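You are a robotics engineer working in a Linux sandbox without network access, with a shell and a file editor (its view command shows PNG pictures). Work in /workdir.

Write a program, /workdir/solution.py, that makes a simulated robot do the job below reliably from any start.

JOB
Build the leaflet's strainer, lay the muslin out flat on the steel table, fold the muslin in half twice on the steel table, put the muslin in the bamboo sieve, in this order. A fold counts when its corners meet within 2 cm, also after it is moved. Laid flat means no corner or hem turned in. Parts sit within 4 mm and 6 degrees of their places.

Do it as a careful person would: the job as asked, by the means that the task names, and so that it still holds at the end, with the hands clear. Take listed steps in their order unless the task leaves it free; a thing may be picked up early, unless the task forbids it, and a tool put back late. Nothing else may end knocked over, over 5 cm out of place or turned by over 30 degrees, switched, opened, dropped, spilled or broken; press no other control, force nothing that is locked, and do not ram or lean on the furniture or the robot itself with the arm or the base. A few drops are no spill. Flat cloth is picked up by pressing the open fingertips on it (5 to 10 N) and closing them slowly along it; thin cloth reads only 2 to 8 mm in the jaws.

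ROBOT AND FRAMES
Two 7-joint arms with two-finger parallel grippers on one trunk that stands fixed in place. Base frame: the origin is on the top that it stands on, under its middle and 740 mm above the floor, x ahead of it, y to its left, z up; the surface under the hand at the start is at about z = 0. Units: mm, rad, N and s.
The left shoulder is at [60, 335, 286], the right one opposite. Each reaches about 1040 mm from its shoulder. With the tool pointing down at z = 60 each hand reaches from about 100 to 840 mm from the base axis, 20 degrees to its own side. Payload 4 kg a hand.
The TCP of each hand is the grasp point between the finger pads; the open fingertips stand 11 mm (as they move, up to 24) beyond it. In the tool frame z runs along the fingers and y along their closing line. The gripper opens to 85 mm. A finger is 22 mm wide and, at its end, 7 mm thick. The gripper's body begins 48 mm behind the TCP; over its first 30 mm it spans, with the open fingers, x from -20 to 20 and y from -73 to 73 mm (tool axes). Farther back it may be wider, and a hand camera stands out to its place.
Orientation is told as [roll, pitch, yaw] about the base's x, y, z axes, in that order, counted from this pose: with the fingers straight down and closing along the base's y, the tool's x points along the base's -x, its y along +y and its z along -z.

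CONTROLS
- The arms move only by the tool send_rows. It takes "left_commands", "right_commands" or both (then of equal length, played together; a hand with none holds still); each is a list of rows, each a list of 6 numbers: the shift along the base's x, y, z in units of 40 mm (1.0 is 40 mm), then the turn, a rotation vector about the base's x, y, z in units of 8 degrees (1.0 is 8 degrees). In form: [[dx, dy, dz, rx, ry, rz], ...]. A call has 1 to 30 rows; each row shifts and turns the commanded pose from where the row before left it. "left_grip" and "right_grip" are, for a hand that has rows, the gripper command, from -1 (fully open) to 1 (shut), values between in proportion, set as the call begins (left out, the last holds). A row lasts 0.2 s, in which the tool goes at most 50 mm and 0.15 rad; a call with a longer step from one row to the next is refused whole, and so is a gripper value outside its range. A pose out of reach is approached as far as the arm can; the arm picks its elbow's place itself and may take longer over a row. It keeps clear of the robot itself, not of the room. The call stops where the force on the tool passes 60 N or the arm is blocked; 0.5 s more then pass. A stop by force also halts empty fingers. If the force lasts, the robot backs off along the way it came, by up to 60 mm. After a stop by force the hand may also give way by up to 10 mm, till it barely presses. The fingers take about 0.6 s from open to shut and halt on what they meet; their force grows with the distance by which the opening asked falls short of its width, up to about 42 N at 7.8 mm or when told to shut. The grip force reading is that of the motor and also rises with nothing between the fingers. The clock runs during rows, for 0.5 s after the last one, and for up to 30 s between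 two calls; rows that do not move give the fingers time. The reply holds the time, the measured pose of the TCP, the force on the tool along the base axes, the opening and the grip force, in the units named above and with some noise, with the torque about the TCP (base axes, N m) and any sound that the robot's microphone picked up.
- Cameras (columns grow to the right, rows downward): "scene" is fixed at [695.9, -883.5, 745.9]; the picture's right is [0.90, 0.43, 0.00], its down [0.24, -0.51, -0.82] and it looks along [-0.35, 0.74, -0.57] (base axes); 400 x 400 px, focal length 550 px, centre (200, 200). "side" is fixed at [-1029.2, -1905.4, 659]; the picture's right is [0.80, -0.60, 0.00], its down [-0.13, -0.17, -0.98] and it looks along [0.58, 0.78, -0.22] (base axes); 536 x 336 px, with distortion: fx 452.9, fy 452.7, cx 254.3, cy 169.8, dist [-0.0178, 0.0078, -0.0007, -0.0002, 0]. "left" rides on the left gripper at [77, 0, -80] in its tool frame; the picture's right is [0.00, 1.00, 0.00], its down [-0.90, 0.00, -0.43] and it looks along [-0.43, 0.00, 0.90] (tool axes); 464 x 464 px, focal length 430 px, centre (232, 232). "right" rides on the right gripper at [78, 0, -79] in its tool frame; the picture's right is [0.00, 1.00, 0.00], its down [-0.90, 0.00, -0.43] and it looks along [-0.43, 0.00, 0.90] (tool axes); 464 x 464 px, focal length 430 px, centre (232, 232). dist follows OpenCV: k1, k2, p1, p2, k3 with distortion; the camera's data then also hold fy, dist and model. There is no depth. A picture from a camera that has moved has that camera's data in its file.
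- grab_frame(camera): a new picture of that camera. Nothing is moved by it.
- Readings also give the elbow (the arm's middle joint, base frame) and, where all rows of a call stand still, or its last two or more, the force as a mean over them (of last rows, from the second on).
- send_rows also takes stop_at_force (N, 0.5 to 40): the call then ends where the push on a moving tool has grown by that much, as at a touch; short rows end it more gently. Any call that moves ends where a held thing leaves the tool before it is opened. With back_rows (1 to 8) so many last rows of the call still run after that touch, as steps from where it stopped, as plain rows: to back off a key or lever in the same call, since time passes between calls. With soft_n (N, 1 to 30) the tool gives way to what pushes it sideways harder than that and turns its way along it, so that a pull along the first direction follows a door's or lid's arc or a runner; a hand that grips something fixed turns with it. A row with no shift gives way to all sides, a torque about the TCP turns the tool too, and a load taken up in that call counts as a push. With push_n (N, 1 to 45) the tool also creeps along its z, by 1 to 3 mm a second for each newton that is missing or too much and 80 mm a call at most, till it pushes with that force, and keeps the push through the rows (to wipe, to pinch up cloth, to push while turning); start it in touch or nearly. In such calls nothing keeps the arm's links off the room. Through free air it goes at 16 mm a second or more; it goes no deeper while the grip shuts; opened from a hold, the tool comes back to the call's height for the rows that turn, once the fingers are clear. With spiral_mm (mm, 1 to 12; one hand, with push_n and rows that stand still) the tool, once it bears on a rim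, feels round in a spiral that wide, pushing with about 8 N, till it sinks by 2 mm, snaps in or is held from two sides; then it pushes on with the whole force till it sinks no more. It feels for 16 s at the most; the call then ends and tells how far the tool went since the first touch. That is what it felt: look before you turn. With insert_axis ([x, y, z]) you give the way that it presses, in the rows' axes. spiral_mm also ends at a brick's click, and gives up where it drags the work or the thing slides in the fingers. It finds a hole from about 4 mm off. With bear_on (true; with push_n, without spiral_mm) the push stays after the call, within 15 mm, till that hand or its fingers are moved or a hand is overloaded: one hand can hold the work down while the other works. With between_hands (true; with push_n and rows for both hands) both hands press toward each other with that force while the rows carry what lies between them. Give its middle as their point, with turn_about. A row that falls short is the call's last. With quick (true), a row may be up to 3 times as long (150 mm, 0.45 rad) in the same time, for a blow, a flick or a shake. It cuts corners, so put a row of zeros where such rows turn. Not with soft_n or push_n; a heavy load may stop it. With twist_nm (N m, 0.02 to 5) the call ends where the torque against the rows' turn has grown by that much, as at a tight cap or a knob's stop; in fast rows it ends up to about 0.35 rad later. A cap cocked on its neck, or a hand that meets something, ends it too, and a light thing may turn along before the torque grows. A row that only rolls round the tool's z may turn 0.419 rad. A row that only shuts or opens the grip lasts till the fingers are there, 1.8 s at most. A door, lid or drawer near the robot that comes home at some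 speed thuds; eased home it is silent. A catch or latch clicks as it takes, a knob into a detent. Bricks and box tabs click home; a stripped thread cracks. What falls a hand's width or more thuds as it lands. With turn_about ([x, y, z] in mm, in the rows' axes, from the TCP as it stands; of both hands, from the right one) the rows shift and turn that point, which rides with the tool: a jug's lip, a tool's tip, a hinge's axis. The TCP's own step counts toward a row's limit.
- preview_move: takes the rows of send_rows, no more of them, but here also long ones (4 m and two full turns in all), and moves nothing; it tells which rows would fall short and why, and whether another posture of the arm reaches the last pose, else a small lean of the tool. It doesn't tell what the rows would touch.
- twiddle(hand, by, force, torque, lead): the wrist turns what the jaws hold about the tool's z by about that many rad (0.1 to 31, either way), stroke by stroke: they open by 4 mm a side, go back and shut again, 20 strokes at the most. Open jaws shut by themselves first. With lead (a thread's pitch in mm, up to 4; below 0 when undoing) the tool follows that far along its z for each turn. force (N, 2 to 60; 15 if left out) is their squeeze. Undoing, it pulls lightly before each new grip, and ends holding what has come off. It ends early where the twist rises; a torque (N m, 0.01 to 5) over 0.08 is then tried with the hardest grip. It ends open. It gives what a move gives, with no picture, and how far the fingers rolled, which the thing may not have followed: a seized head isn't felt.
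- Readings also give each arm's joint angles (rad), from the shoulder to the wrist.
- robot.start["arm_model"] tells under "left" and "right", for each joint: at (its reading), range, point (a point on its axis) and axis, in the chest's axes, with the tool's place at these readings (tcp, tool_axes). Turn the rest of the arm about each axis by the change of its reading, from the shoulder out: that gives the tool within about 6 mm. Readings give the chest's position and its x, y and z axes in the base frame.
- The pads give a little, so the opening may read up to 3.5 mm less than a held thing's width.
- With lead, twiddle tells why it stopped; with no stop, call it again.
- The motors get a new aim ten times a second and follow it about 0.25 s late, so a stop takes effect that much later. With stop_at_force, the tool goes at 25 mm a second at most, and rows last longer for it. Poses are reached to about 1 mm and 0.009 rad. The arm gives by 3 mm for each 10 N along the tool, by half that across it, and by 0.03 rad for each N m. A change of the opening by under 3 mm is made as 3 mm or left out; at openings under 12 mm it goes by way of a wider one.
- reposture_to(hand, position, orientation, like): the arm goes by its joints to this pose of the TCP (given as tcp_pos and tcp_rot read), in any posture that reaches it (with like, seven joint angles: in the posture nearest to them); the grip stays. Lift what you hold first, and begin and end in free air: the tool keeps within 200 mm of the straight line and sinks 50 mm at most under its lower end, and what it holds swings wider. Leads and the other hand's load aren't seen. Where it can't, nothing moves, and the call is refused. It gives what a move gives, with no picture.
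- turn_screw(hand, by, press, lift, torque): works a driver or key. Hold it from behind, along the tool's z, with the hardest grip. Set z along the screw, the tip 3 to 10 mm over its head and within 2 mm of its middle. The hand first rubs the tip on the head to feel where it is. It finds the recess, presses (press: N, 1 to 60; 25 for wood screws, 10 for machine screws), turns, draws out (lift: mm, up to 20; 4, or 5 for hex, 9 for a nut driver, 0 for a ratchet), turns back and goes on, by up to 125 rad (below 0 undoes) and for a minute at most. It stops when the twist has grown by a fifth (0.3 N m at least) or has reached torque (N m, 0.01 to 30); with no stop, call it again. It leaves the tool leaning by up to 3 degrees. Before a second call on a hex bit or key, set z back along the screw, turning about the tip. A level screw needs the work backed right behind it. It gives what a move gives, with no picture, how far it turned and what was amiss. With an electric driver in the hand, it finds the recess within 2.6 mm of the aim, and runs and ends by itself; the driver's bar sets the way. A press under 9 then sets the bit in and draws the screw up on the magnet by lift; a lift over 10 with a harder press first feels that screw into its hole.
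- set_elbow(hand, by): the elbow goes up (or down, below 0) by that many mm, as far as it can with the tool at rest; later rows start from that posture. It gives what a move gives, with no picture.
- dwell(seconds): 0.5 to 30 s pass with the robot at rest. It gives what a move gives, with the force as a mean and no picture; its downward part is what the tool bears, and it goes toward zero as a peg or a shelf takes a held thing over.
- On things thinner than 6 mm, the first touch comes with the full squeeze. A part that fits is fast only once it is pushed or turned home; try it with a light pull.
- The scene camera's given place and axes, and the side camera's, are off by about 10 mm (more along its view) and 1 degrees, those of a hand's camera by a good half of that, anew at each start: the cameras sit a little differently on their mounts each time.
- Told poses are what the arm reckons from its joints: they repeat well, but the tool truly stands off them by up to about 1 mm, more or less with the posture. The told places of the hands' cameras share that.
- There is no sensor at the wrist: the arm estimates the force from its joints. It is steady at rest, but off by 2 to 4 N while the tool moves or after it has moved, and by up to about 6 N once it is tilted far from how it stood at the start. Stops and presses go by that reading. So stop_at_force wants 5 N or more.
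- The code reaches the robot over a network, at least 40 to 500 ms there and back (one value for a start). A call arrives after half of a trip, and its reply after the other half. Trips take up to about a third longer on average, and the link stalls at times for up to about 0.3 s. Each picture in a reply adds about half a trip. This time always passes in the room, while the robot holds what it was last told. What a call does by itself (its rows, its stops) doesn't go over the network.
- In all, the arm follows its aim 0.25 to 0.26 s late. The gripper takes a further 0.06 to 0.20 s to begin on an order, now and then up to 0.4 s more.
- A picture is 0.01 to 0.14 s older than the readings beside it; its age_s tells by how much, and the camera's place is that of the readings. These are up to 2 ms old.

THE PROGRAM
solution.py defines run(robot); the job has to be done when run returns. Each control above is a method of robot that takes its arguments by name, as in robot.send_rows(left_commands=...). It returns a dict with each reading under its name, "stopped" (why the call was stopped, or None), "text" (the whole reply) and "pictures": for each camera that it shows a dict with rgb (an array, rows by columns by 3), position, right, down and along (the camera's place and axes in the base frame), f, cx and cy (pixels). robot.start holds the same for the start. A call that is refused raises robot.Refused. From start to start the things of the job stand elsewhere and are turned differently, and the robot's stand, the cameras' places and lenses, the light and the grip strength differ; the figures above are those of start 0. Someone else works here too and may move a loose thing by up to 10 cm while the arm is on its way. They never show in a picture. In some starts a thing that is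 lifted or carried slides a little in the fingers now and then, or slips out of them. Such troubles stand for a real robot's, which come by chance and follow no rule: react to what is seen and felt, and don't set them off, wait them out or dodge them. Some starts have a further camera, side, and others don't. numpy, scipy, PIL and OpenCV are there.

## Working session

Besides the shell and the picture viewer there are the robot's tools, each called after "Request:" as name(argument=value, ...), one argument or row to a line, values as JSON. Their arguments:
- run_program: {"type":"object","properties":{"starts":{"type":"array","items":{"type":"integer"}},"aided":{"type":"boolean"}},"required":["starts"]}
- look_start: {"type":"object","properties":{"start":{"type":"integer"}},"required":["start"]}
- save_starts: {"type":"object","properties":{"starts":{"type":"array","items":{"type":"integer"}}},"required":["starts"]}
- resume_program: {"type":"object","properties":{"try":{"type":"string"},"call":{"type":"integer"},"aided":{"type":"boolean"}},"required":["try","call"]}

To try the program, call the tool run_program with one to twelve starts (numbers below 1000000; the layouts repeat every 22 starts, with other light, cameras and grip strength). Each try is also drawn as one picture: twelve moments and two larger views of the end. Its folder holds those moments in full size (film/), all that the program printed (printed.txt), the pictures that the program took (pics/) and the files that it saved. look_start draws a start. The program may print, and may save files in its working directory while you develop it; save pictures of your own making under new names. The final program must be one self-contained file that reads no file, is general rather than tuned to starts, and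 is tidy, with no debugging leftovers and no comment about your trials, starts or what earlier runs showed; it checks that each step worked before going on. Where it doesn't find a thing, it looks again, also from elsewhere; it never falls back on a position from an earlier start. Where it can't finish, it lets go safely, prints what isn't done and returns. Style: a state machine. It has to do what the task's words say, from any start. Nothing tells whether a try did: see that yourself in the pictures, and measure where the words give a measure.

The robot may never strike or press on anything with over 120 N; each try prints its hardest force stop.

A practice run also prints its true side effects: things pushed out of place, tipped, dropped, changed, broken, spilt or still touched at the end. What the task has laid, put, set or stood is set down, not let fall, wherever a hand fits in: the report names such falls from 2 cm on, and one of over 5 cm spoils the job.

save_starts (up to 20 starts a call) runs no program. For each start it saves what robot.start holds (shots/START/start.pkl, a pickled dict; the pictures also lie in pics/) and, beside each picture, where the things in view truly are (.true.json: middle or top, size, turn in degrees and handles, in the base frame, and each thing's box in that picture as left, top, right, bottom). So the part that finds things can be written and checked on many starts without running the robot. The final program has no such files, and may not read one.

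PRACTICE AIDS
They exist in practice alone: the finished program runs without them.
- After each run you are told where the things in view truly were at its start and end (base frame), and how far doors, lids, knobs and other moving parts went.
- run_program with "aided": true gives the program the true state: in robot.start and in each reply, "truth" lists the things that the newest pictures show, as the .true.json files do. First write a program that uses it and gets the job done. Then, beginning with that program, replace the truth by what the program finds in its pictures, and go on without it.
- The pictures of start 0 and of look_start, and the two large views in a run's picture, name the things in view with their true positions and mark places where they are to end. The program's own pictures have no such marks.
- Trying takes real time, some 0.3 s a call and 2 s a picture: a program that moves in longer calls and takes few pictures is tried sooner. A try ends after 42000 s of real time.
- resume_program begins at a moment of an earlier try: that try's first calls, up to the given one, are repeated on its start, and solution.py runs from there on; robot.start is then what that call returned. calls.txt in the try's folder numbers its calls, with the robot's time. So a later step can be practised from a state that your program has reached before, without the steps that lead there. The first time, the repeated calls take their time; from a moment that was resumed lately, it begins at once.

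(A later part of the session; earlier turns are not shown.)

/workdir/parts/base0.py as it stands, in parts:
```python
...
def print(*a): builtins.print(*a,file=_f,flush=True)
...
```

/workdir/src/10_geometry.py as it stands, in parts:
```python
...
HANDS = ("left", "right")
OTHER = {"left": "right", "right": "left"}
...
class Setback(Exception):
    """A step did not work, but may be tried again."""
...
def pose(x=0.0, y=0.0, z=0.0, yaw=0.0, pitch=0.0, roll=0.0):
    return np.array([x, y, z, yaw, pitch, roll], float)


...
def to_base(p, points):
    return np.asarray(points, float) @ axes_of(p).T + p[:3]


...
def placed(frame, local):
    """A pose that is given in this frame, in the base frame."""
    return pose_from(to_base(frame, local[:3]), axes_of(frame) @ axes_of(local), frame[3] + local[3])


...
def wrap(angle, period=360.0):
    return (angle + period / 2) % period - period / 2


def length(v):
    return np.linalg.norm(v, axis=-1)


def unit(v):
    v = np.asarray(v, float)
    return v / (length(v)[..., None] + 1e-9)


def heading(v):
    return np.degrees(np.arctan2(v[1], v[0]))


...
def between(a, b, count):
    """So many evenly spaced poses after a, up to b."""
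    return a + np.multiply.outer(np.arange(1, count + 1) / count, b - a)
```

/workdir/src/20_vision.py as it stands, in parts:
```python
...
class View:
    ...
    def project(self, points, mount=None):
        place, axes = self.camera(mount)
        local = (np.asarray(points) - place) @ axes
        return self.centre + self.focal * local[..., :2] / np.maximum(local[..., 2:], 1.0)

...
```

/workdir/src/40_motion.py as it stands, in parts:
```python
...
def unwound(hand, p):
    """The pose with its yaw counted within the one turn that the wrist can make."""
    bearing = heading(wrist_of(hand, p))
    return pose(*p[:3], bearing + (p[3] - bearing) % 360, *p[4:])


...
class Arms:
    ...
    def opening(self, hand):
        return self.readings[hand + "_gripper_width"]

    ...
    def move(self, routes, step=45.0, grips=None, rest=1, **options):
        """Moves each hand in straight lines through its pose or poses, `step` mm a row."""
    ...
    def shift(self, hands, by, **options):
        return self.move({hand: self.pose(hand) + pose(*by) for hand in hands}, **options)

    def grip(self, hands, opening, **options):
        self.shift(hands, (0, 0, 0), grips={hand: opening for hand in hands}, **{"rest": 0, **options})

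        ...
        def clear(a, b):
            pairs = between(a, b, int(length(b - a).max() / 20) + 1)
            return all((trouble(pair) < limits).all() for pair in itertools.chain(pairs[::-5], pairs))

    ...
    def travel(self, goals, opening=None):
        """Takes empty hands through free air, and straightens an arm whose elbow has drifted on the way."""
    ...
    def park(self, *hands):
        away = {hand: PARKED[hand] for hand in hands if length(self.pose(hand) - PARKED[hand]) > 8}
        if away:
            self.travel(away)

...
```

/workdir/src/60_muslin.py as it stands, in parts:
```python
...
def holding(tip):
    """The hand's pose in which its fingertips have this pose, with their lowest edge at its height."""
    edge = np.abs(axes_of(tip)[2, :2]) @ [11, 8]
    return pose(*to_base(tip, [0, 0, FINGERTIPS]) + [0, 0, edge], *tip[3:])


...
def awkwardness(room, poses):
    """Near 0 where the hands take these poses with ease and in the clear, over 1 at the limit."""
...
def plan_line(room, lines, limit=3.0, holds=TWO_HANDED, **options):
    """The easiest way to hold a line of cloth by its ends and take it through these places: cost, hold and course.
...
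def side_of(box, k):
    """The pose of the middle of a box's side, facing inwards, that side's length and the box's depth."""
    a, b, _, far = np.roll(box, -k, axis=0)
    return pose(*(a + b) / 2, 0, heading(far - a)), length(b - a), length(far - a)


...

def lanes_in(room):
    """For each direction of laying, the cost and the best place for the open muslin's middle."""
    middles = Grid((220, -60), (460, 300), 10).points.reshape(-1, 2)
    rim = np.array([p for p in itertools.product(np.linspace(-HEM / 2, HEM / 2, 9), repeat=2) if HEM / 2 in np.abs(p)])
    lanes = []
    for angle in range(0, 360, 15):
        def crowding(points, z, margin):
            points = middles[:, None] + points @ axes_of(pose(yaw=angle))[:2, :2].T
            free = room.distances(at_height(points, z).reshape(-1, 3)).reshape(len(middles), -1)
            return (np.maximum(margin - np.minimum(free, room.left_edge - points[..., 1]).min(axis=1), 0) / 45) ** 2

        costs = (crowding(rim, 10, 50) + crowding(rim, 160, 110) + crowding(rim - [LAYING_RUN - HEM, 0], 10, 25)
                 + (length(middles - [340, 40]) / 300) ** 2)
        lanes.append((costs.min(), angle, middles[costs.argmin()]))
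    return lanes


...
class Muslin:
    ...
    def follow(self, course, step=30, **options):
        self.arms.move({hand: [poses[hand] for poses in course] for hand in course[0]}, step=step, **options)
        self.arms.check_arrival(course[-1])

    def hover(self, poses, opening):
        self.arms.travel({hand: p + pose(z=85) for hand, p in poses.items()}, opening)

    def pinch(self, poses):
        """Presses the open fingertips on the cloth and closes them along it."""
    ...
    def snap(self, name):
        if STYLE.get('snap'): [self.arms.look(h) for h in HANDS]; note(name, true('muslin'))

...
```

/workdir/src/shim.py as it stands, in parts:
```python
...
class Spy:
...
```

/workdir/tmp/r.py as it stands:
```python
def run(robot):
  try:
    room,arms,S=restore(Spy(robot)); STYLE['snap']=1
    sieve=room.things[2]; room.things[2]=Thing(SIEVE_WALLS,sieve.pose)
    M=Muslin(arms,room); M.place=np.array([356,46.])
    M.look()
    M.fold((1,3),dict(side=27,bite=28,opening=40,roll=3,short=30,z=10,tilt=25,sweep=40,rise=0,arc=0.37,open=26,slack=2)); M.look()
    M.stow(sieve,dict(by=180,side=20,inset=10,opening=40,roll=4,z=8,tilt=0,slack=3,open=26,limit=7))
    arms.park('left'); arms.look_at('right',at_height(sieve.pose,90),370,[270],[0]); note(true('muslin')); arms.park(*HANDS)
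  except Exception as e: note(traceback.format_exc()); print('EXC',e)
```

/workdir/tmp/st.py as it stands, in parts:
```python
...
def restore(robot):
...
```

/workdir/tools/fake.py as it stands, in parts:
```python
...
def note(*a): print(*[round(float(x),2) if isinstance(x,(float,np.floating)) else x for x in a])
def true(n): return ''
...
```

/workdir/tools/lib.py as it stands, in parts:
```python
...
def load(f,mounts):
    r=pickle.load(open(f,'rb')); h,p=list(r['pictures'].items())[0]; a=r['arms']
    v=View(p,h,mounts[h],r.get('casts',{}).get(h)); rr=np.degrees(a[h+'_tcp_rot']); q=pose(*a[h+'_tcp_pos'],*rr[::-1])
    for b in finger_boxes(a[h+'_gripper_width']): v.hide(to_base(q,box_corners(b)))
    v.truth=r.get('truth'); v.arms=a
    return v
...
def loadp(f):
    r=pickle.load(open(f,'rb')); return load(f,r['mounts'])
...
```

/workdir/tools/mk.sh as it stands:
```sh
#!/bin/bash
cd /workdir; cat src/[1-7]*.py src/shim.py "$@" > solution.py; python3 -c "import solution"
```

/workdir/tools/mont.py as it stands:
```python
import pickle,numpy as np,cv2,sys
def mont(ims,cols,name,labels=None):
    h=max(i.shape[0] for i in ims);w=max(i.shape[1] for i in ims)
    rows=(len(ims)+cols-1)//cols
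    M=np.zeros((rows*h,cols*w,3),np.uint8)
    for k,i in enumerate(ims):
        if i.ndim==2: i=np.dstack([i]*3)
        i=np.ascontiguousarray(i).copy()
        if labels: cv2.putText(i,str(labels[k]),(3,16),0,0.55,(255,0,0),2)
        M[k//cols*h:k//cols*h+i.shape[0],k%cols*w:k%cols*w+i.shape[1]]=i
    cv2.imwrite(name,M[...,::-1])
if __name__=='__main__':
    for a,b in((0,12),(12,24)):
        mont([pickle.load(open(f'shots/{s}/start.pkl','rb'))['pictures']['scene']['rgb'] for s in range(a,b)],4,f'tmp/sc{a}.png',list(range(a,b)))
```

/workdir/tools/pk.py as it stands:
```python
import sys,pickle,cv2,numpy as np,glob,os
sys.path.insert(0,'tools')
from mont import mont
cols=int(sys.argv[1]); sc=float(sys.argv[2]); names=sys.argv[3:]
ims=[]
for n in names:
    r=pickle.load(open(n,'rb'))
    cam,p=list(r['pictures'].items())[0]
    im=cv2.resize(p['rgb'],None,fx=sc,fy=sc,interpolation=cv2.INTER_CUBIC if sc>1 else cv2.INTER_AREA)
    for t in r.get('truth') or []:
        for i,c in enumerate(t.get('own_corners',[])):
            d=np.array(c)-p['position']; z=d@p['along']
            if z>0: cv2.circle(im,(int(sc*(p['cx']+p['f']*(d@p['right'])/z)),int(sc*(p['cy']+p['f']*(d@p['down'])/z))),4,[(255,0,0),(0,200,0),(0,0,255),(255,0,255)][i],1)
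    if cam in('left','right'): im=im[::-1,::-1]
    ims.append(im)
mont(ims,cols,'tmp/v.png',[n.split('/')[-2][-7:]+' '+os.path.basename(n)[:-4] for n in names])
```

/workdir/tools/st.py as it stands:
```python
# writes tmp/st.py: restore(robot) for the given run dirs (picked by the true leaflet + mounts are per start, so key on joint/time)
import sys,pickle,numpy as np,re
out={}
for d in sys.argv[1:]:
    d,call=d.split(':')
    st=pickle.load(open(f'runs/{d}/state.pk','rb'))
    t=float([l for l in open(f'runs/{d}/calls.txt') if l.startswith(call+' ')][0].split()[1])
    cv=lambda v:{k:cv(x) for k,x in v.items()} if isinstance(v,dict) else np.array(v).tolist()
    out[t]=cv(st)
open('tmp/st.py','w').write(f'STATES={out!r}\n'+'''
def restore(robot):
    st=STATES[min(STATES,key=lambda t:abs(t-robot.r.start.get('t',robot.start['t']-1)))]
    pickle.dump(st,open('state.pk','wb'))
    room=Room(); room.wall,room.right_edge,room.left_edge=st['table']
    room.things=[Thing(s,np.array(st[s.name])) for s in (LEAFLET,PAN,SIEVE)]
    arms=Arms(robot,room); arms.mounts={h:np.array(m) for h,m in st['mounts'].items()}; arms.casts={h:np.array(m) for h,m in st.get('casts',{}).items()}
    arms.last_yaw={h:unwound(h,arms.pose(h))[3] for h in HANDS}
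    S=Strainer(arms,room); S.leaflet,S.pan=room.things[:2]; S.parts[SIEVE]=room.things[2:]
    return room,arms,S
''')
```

View /workdir/tmp/v.png

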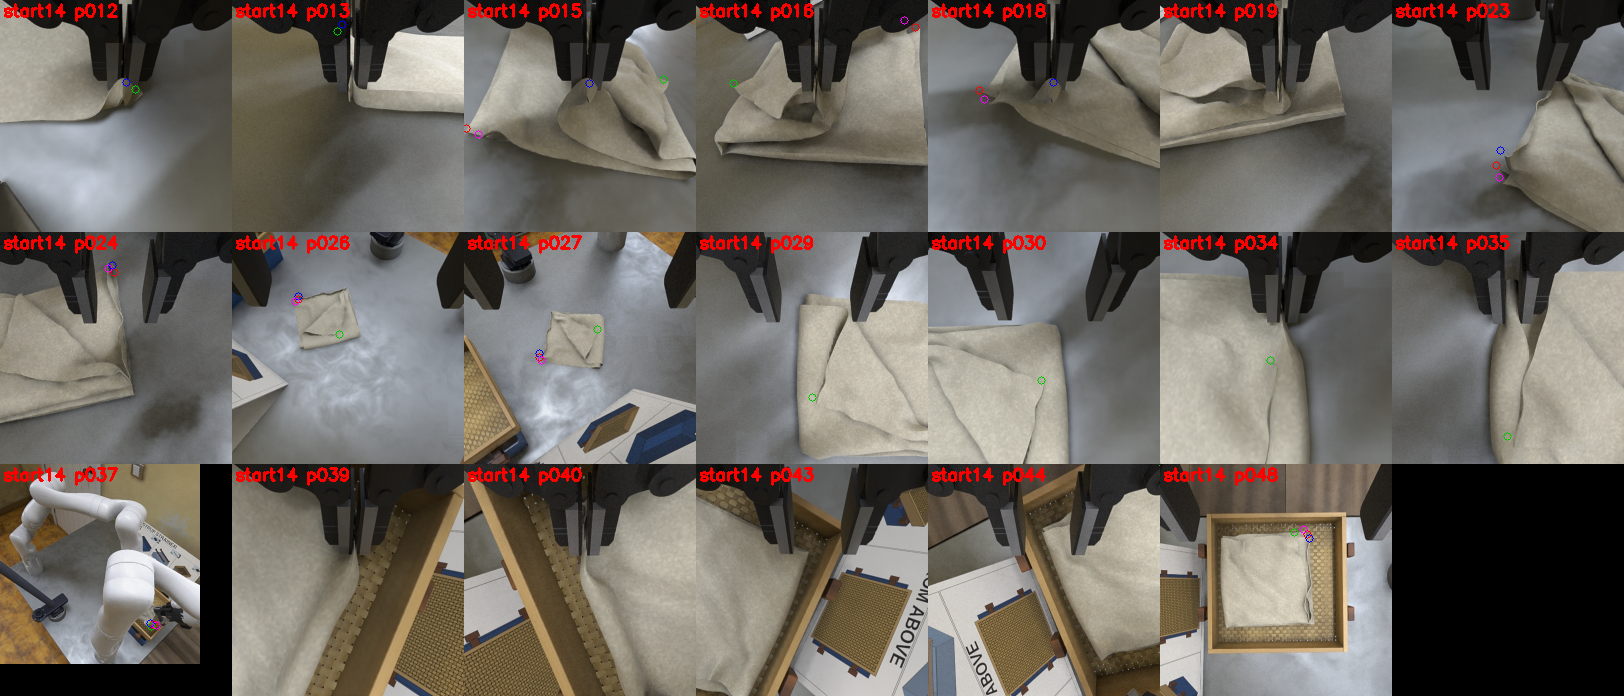

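```bash
cd /workdir && python3 - <<'E'
s=open('src/60_muslin.py').read()
s=s.replace('''def lanes_in''','''def trailing(start, end, drop, clear=0):
    """The way of a line of cloth up till the rest hangs free, and down to its end so that the rest trails behind it."""
    end = pose(*end[:3], start[3] + wrap(end[3] - start[3]))
    lift = [start + pose(z=z) for z in (0, 40, drop + 20)]
    lay = [placed(end, pose(-behind, 0, z)) for behind, z in ((drop + 50, drop + 20 + clear), (drop + 25, drop - 5), (drop / 2, drop / 2 + 15), (18, 35), (0, 8))]
    carry = between(lift[-1], lay[0], 1 + int(length(lay[0] - lift[-1]) / 120))[:-1]
    carry[:, 2] = lay[0][2]
    return lift + list(carry) + lay


def lanes_in''')
s+='''
    def halve(self, sides, F):
        plans = {}
        for k in sides:
            side, width, depth = side_of(self.outline.box, k)
            start = placed(side, pose(depth / 2))
            drop = depth / 2 - F['opening'] / 2
            end = placed(pose(*F['to'], 0, F.get('yaw', start[3])), pose(drop - depth / 4))
            plans[k] = plan_line(self.room, [(p, width - 2 * F['side'] - F['slack'] * (p[2] > 0)) for p in trailing(start, end, drop)], give=(25, 35, 35))
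        k = min(plans, key=lambda k: plans[k][0])
        cost, hold, course = plans[k]
        note('HALVE', cost, side_of(self.outline.box, k), hold, F, course and course[0])
        if course is None:
            raise Setback("the muslin is out of reach")
        self.hover(course[0], F['opening'])
        self.pinch(course[0])
        self.follow(course[1:-4], step=25)
        self.arms.robot.grab_frame(camera='scene'); note('hanging', true('muslin'))
        self.follow(course[-4:], step=15)
        self.arms.grip(HANDS, F['open'])
        self.arms.shift(HANDS, (0, 0, 60), step=15)
        self.snap('up')
        self.open_side = pose(yaw=F.get('yaw', side_of(self.outline.box, k)[0][3]))
'''
open('src/60_muslin.py','w').write(s)
s=open('tmp/r.py').read()
import re
s=re.sub(r"M.fold\(\(1,3\),dict\(.*?\)\)","M.halve((1,3),dict(side=16,opening=50,open=36,slack=2,to=(330,60),yaw=0))",s)
open('tmp/r.py','w').write(s)
E
tools/mk.sh tmp/st.py tmp/r.py
```

```text
(no output)
```

Request:
resume_program(
  try="016_start14",
  call=188,
  aided=true,
)

```text
start 14: the program ran to its end; ended at 497 s after 41 calls; force stops 0; side effects: none; picture: runs/024_start14/film.png
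truly, at the start (base frame, mm): sieve batten middle [436.0, 286.0, 13.0], turned -112.0 degrees; sieve batten middle [594.0, 298.0, 13.0], turned 58.0 degrees; bamboo sieve middle [229.0, 214.0, 21.0], turned -89.0 degrees; muslin middle [296.0, -33.0, 15.0], its own corners [[411.0, -34.0, 1.0], [353.0, 38.0, 2.0], [229.0, -60.0, 5.0], [232.0, -128.0, 1.0]], 23% lying open; steel table top [320.0, -4.0, 0.0], turned 90.0 degrees; bamboo sieve top [229.0, 214.0, 4.0], turned 91.0 degrees; strainer leaflet middle [590.0, -178.0, 133.0], turned -91.0 degrees; blue syrup pan middle [340.0, -320.0, 38.0], turned 0.0 degrees; light switch rocker middle [735.0, 200.0, 453.0], turned to 7.0 degrees (shut -7.0, open 7.0)
truly, at the end (base frame, mm): sieve batten middle [340.0, -375.0, 79.0], turned -180.0 degrees; sieve batten middle [341.0, -265.0, 79.0], turned 0.0 degrees; bamboo sieve middle [339.0, -319.0, 104.0], turned -90.0 degrees; muslin middle [366.0, -318.0, 92.0], its own corners [[296.0, -398.0, 91.0], [309.0, -340.0, 88.0], [317.0, -413.0, 88.0], [293.0, -402.0, 93.0]], 27% lying open; steel table top [320.0, -4.0, 0.0], turned 90.0 degrees; bamboo sieve top [339.0, -319.0, 87.0], turned -180.0 degrees; blue syrup pan middle [340.0, -320.0, 38.0], turned 0.0 degrees; strainer leaflet middle [590.0, -178.0, 133.0], turned -91.0 degrees; light switch rocker middle [735.0, 200.0, 453.0], turned to 7.0 degrees (shut -7.0, open 7.0)
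truly, parts that move: light switch rocker turns from -7 (shut) to 7 (open) degrees: 7 at the start, 7 to 7 on the way, 7 at the end
```

```bash
cd /workdir && d=$(ls -d runs/* | tail -1); tail -n +3 $d/log.txt | grep -v '!' | cut -c1-290; python3 tools/pk.py 7 0.5 $(ls $d/p*.pkl | tail -n +3)
```

```text
[4 t418 r8] HALVE 0.39 (([241.3, -69. ,   0. ,  45. ,   0. ,   0. ]), (158.04), (321.52)) (('left', 'right'), (90, 90)) {'side': 16, 'opening': 50, 'open': 36, 'slack': 2, 'to': (330, 60), 'yaw': 0} {'left': ([306.8,  92.8,  25.8, 135. ,  12. ,   0. ]), 'right': ([404.8,  -5.1,  26.2, 135.
[7 t426 r19] pressed [((-1.96), (8.6)), ((-2.12), (8.0))]
[8 t432 r47] closed [((1.13), (9.4)), ((0.97), (11.1))]
[8 t432 r47] pinched [3.5, 3.2]
[10 t432 r49] held [([[312, -98, 3], [492, 109, 5], [502, 92, 11], [321, -97, 10]], 27.0, 0.44, [11, 21, 262, 268, 269, 274])]
[12 t437 r75] hanging [([[202, -3, 16], [222, 34, 4], [228, -7, 21], [195, -12, 25]], 174.0, 0.07, [15, 27, 34, 44, 45, 57])]
[17 t444 r108] up [([[252, -7, 8], [267, 47, 2], [272, -19, 1], [257, -13, 13]], 25.0, 0.27, [9, 20, 24, 56, 62, 66])]
[20 t449 r111] LOOK 2 25403 [173.8 162. ] [323.8  66.7] [([[252, -7, 8], [267, 47, 2], [272, -19, 1], [257, -13, 13]], 25.0, 0.27, [9, 20, 24, 56, 62, 66])]
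[20 t449 r118] STOW [inf, (5.50), (2.51), inf] (('right', 'left'), (270, 270)) {'right': ([ 399.7, -391.7,  123. ,   72.6,  -30. ,  -18. ]), 'left': ([ 396.8, -246.9,  123.1,  108.6,   24. ,  -24. ])}
[23 t461 r124] near hems {'right': (7.00), 'left': (1.60)}
[25 t465 r134] pressed [((-1.01), (9.0)), ((-1.09), (9.0))]
[26 t466 r142] closed [((1.08), (11.6)), ((1.30), (10.6))]
[26 t466 r142] pinched [2.7, 2.7]
[28 t466 r145] held [([[273, -11, 9], [284, 45, 2], [292, -21, 1], [279, -17, 14]], 29.0, 0.23, [10, 19, 23, 57, 63, 66])]
[30 t473 r189] hanging [([[253, -398, 183], [277, -346, 185], [275, -411, 196], [252, -406, 191]], 329.0, 0.06, [11, 24, 29, 57, 65, 66])]
[33 t478 r233] down [([[296, -398, 91], [309, -340, 88], [317, -413, 88], [295, -403, 93]], 124.0, 0.23, [5, 25, 26, 60, 65, 73])]
[37 t483 r253] up [([[296, -398, 91], [309, -340, 88], [317, -413, 88], [293, -402, 93]], 112.0, 0.27, [5, 26, 27, 60, 64, 73])]
[40 t494 r259] [([[296, -398, 91], [309, -340, 88], [317, -413, 88], [293, -402, 93]], 112.0, 0.27, [5, 26, 27, 60, 64, 73])]
```

View /workdir/tmp/v.png

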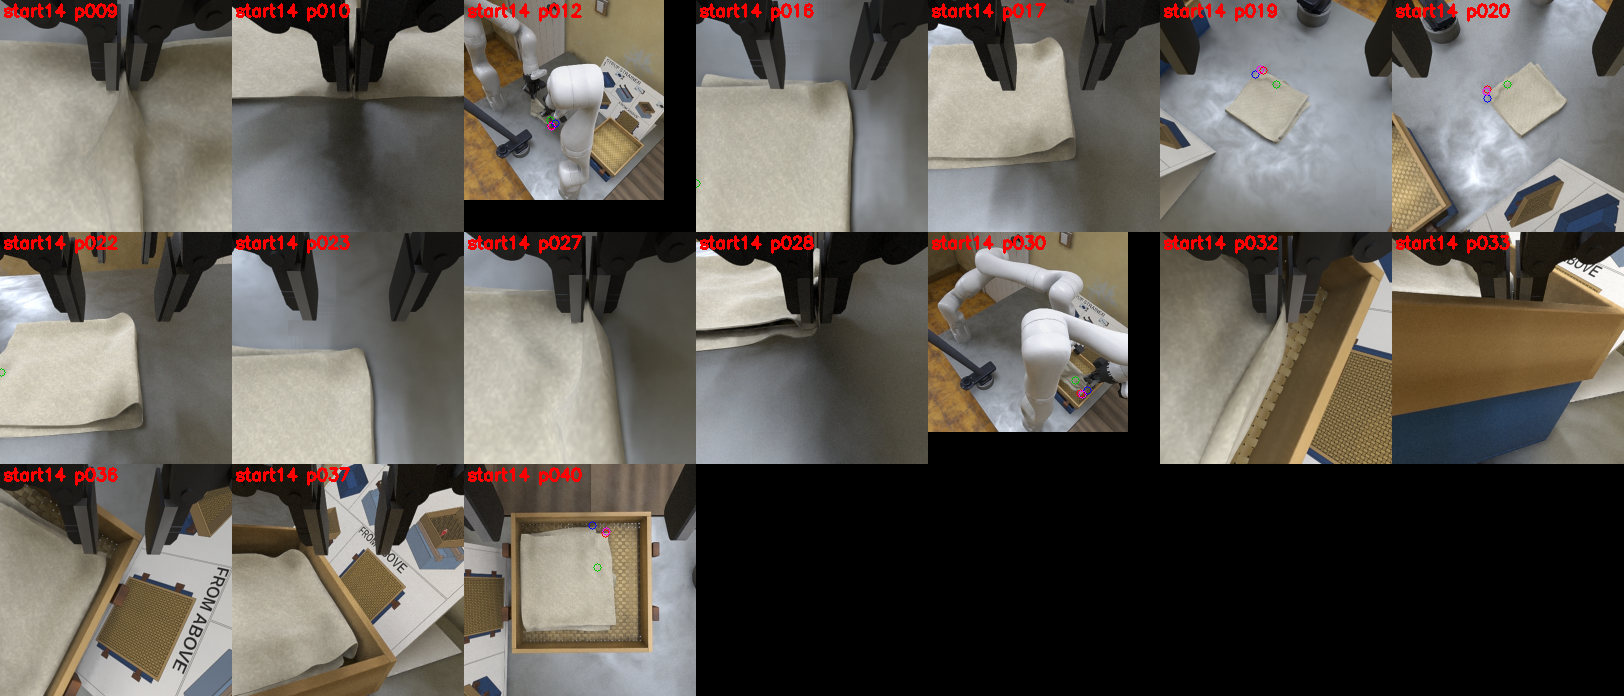

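```bash
cd /workdir && python3 - <<'E'
exec(open('/workdir/tools/lib.py').read())
ims=[]
C=[]
for f in sorted(glob.glob('runs/01[3-6]_*/p*.pkl')):
    r=pickle.load(open(f,'rb')); h=list(r['pictures'])[0]
    if h=='scene': continue
    t=[t for t in r.get('truth',[]) if t['name']=='muslin']
    if not t or t[0]['lies_open']<0.88: continue
    v=loadp(f); c=np.array(t[0]['own_corners'][1]); px=v.project(c); d=length(c-v.told_place)
    a=v.arms
    if 60<px.min() and px.max()<400 and d<330 and v.clear[int(px[1]),int(px[0])] and length(np.array(a[h+'_tcp_pos'])-c)>55: C.append((d,f,px))
print(len(C),[(round(d),f[5:]) for d,f,_ in C])
for d,f,px in C[:4]:
    v=loadp(f); w=int(60*430/d); im=cv2.getRectSubPix(v.rgb.astype(np.uint8),(2*w,2*w),tuple(px)); ims.append(cv2.resize(im,(400,400),interpolation=cv2.INTER_CUBIC))
mont(ims,4,'tmp/v.png')
E
for d in runs/013_*; do grep -E "LOOK|hanging" $d/log.txt | python3 -c "
import sys,re,numpy as np
out=''
for l in sys.stdin:
    m=re.search(r'\[\((\[\[.*\]\]), (.*), (.*)\)\]',l)
    if not m: continue
    c=np.array(eval(m.group(1))); s=np.linalg.norm(c-np.roll(c,-1,0),axis=1).round().astype(int)
    if 'hanging' in l: out+=' H'+''.join(str(i) for i in range(4) if c[i,2]>270)+str(s).replace(' ',',')
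    elif float(m.group(3))>.85: out+=' L'+m.group(3)[1:]+str(s).replace(' ',',')+'z'+','.join(map(str,c[:,2]))
print('$d'[9:],out)"; done
```

```text
3 [(165, '014_start14/p016.pkl'), (166, '016_start14/p009.pkl'), (150, '016_start14/p016.pkl')]
start0  H03[272,257,164,262] L.86[272,271,219,254]z1,17,1,1 H03[269,295,275,262] L.95[300,305,312,281]z1,14,1,1 H23[303,272,293,258] L.94[308,300,305,297]z1,16,16,2
start1  H03[267,222,200,233] H03[250,286,235,295] L.87[288,292,285,282]z2,14,1,1 L.87[272,291,292,282]z3,14,1,1 L.86[276,289,284,279]z3,14,1,1
start10  H03[252,258,151,255] H01[272,245,303,266] L.95[296,294,311,302]z1,3,1,1 H23[298,256,310,286] L.88[301,302,303,243]z1,5,6,1 L.88[300,300,298,233]z1,5,2,1 H23[294,279,285,197] L.91[299,288,287,235]z1,5,1,1 H12[239,284,279,300] L.91[294,285,222,259]z1,3,1,3
start11  H03[268,224,263,197] H03[261,237,243,196] H03[275,233,257,201] H03[286,253,281,204] H01[295,304,306,265] L.95[306,303,309,303]z3,6,2,10 H01[285,277,305,275] L.97[296,300,309,298]z1,1,2,10
start14  H03[279,244,224,305] L.86[296,191,252,303]z5,8,1,8 H03[251,282,269,302] L.94[289,294,303,304]z13,20,1,1 H03[291,290,261,293] L.97[290,294,302,300]z10,20,1,1
start16  H03[270,231,137,251] H03[248,171,134,257] H03[268,197,148,282] H03[259,249,141,289] H03[269,190,114,306] H01[301,267,285,305] L.93[292,282,302,306]z13,15,1,1 H03[259,280,254,284] L.96[284,291,303,296]z1,16,1,1
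start17  H12[173,268,186,275] H03[267,295,245,292] H12[233,272,164,297] H123[194,,59,194,242] H03[260,267,239,291] L.87[289,252,273,281]z13,9,1,2 H01[275,244,276,297] L.92[276,276,301,304]z12,5,1,7
start20  H03[148,207,203,235] H23[254,271,244,286] H03[234,307,209,285] H12[276,261,272,299] L.94[284,269,299,307]z1,1,1,1 H03[261,282,275,284] L.94[284,271,293,294]z2,1,1,1 L.91[285,265,296,297]z2,1,13,1
start3  H12[233,299,179,295]
start9  H03[291,235,182,274] H0[283,254,156,285] H1[280,247,286,127] H23[298,268,303,265] L.94[302,298,306,289]z4,15,1,1 H03[261,297,247,271] L.94[296,301,290,280]z1,16,1,1 H12[267,289,273,283] L.94[299,289,295,290]z3,5,1,4
```

View /workdir/tmp/v.png

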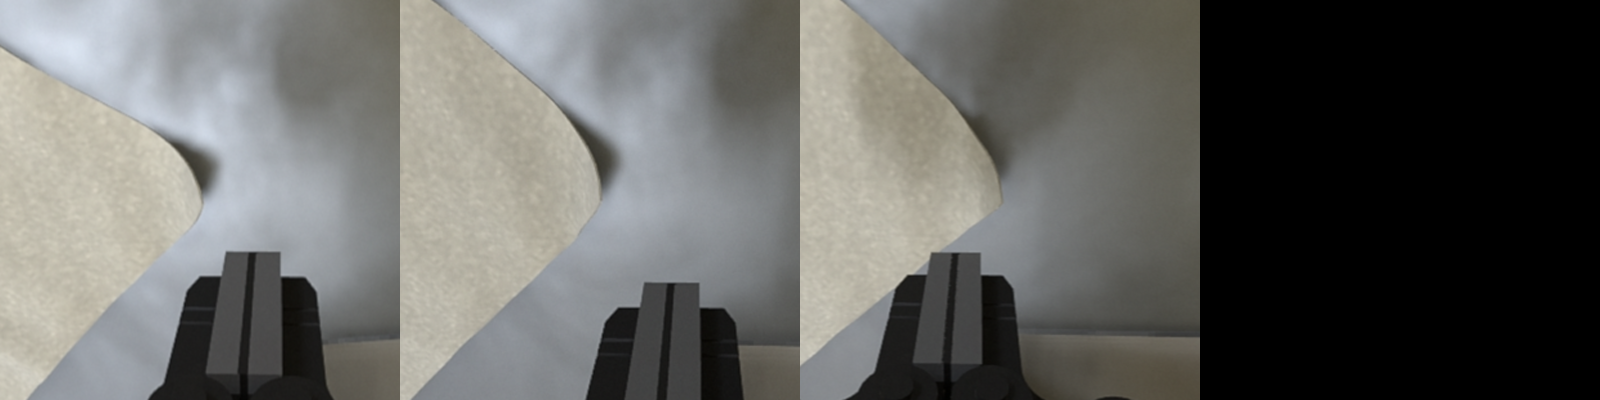

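```bash
cd /workdir && cp tmp/r.py tmp/r_fold.py; python3 tools/st.py 016_start14:167; cat > tmp/r.py <<'E'
def run(robot):
  try:
    room,arms,S=restore(Spy(robot)); arms.park(*HANDS)
    def C(h):
        arms.robot.grab_frame(camera=h); t=[t for t in Spy.truth if t['name']=='muslin'][0]; C.top=t['top_z']; return np.array(t['own_corners'])
    for k,op,inset,lift,hold in VARS:
        h='right' if k==0 else 'left'
        arms.park(OTHER[h]); c=C('scene'); u=unit((c[k-2]-c[k])[:2]); way=heading(u)
        p=min((unwound(h,holding(pose(*c[k,:2]+inset*u,0,way+f))) for f in (90,270)),key=lambda p:awkwardness(room,{h:p}))
        st=lambda c:[round(length(c[k]-c[j])) for j in (k-1,k-2,k-3)]+['z',c[k,2],'top',C.top]
        a=st(c)
        arms.travel({h:p+pose(z=60)},op); arms.move({h:p+pose(z=5)},step=20,rest=1)
        arms.shift([h],(0,0,0),rest=4,push_n=8); arms.grip([h],0,push_n=8); w=arms.opening(h); t0=Spy.t; hang=None
        if lift:
            arms.shift([h],(*u*lift*.5,lift),step=25); c1=C('scene'); hang=round(length(c1[k]-to_base(arms.pose(h),[0,0,-24]))),c1[k,2]
            arms.move({h:[p+pose(*-u*90,lift*.6),p+pose(z=4)]},step=18)
        if hold: arms.robot.dwell(seconds=hold)
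        t1=Spy.t; arms.grip([h],op); arms.shift([h],(0,0,70)); c2=C(h)
        note('VAR',k,op,inset,'w',w,'held',t1-t0,'hang',hang,a,'->',st(c2))
  except Exception as e: note(traceback.format_exc()); print('EXC',e)
VARS=[(2,36,14,0,0),(2,36,14,0,25),(1,36,36,0,0),(1,36,36,0,25),(1,50,45,0,25),(0,36,30,0,0),(2,40,45,0,20),(1,36,120,150,0),(2,36,120,150,0)]
E
tools/mk.sh tmp/st.py tmp/r.py
```

```text
(no output)
```

Request:
resume_program(
  try="016_start14",
  call=167,
  aided=true,
)

```text
start 14: the program ran to its end; ended at 603 s after 87 calls; force stops 0; side effects: none; picture: runs/025_start14/film.png
truly, at the start (base frame, mm): sieve batten middle [436.0, 286.0, 13.0], turned -112.0 degrees; sieve batten middle [594.0, 298.0, 13.0], turned 58.0 degrees; bamboo sieve middle [229.0, 214.0, 21.0], turned -89.0 degrees; muslin middle [296.0, -33.0, 15.0], its own corners [[411.0, -34.0, 1.0], [353.0, 38.0, 2.0], [229.0, -60.0, 5.0], [232.0, -128.0, 1.0]], 23% lying open; steel table top [320.0, -4.0, 0.0], turned 90.0 degrees; bamboo sieve top [229.0, 214.0, 4.0], turned 91.0 degrees; strainer leaflet middle [590.0, -178.0, 133.0], turned -91.0 degrees; blue syrup pan middle [340.0, -320.0, 38.0], turned 0.0 degrees; light switch rocker middle [735.0, 200.0, 453.0], turned to 7.0 degrees (shut -7.0, open 7.0)
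truly, at the end (base frame, mm): sieve batten middle [340.0, -375.0, 79.0], turned -180.0 degrees; sieve batten middle [341.0, -265.0, 79.0], turned 0.0 degrees; bamboo sieve middle [339.0, -319.0, 104.0], turned -90.0 degrees; muslin middle [429.0, 142.0, 9.0], its own corners [[492.0, 95.0, 1.0], [423.0, 145.0, 2.0], [423.0, 180.0, 1.0], [267.0, 141.0, 1.0]], 40% lying open; steel table top [320.0, -4.0, 0.0], turned 90.0 degrees; bamboo sieve top [339.0, -319.0, 87.0], turned -180.0 degrees; strainer leaflet middle [590.0, -178.0, 133.0], turned -91.0 degrees; blue syrup pan middle [340.0, -320.0, 38.0], turned 0.0 degrees; light switch rocker middle [735.0, 200.0, 453.0], turned to 7.0 degrees (shut -7.0, open 7.0)
truly, parts that move: light switch rocker turns from -7 (shut) to 7 (open) degrees: 7 at the start, 7 to 7 on the way, 7 at the end
```

```bash
cd /workdir && d=$(ls -d runs/* | tail -1); grep -v '!' $d/log.txt | cut -c1-330; python3 tools/pk.py 9 0.39 $(python3 -c "
import glob,pickle
print(*[f for f in sorted(glob.glob('$d/p*.pkl')) if 'scene' not in pickle.load(open(f,'rb'))['pictures']])")
```

```text
[9 t387 r84] VAR 2 36 14 w 1.6 held 0.0 hang None [308, 446, 309, 'z', (1.0), 'top', 17.0] -> [302, 438, 303, 'z', (1.0), 'top', 17.0]
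[18 t422 r191] VAR 2 36 14 w 1.6 held 25.5 hang None [302, 438, 303, 'z', (1.0), 'top', 17.0] -> [297, 432, 300, 'z', (1.0), 'top', 17.0]
[27 t438 r216] VAR 1 36 36 w 1.6 held 0.0 hang None [304, 423, 297, 'z', (17.0), 'top', 17.0] -> [301, 417, 295, 'z', (16.0), 'top', 16.0]
[36 t472 r303] VAR 1 36 36 w 1.6 held 25.6 hang None [301, 417, 295, 'z', (16.0), 'top', 16.0] -> [297, 409, 290, 'z', (15.0), 'top', 15.0]
[45 t510 r445] VAR 1 50 45 w 2.4 held 25.6 hang None [297, 409, 290, 'z', (15.0), 'top', 15.0] -> [282, 383, 270, 'z', (5.0), 'top', 19.0]
[54 t526 r469] VAR 0 36 30 w 1.6 held 0.0 hang None [308, 435, 282, 'z', (10.0), 'top', 19.0] -> [307, 430, 282, 'z', (2.0), 'top', 20.0]
[64 t564 r591] VAR 2 40 45 w 1.9 held 20.5 hang None [266, 430, 301, 'z', (1.0), 'top', 20.0] -> [264, 426, 300, 'z', (1.0), 'top', 19.0]
[75 t582 r647] VAR 1 36 120 w 1.6 held 6.5 hang (135, (13.0)) [279, 385, 264, 'z', (6.0), 'top', 19.0] -> [75, 159, 34, 'z', (3.0), 'top', 35.0]
[87 t603 r683] VAR 2 36 120 w 0.0 held 6.5 hang (243, (1.0)) [34, 102, 156, 'z', (1.0), 'top', 35.0] -> [35, 109, 161, 'z', (1.0), 'top', 44.0]
```

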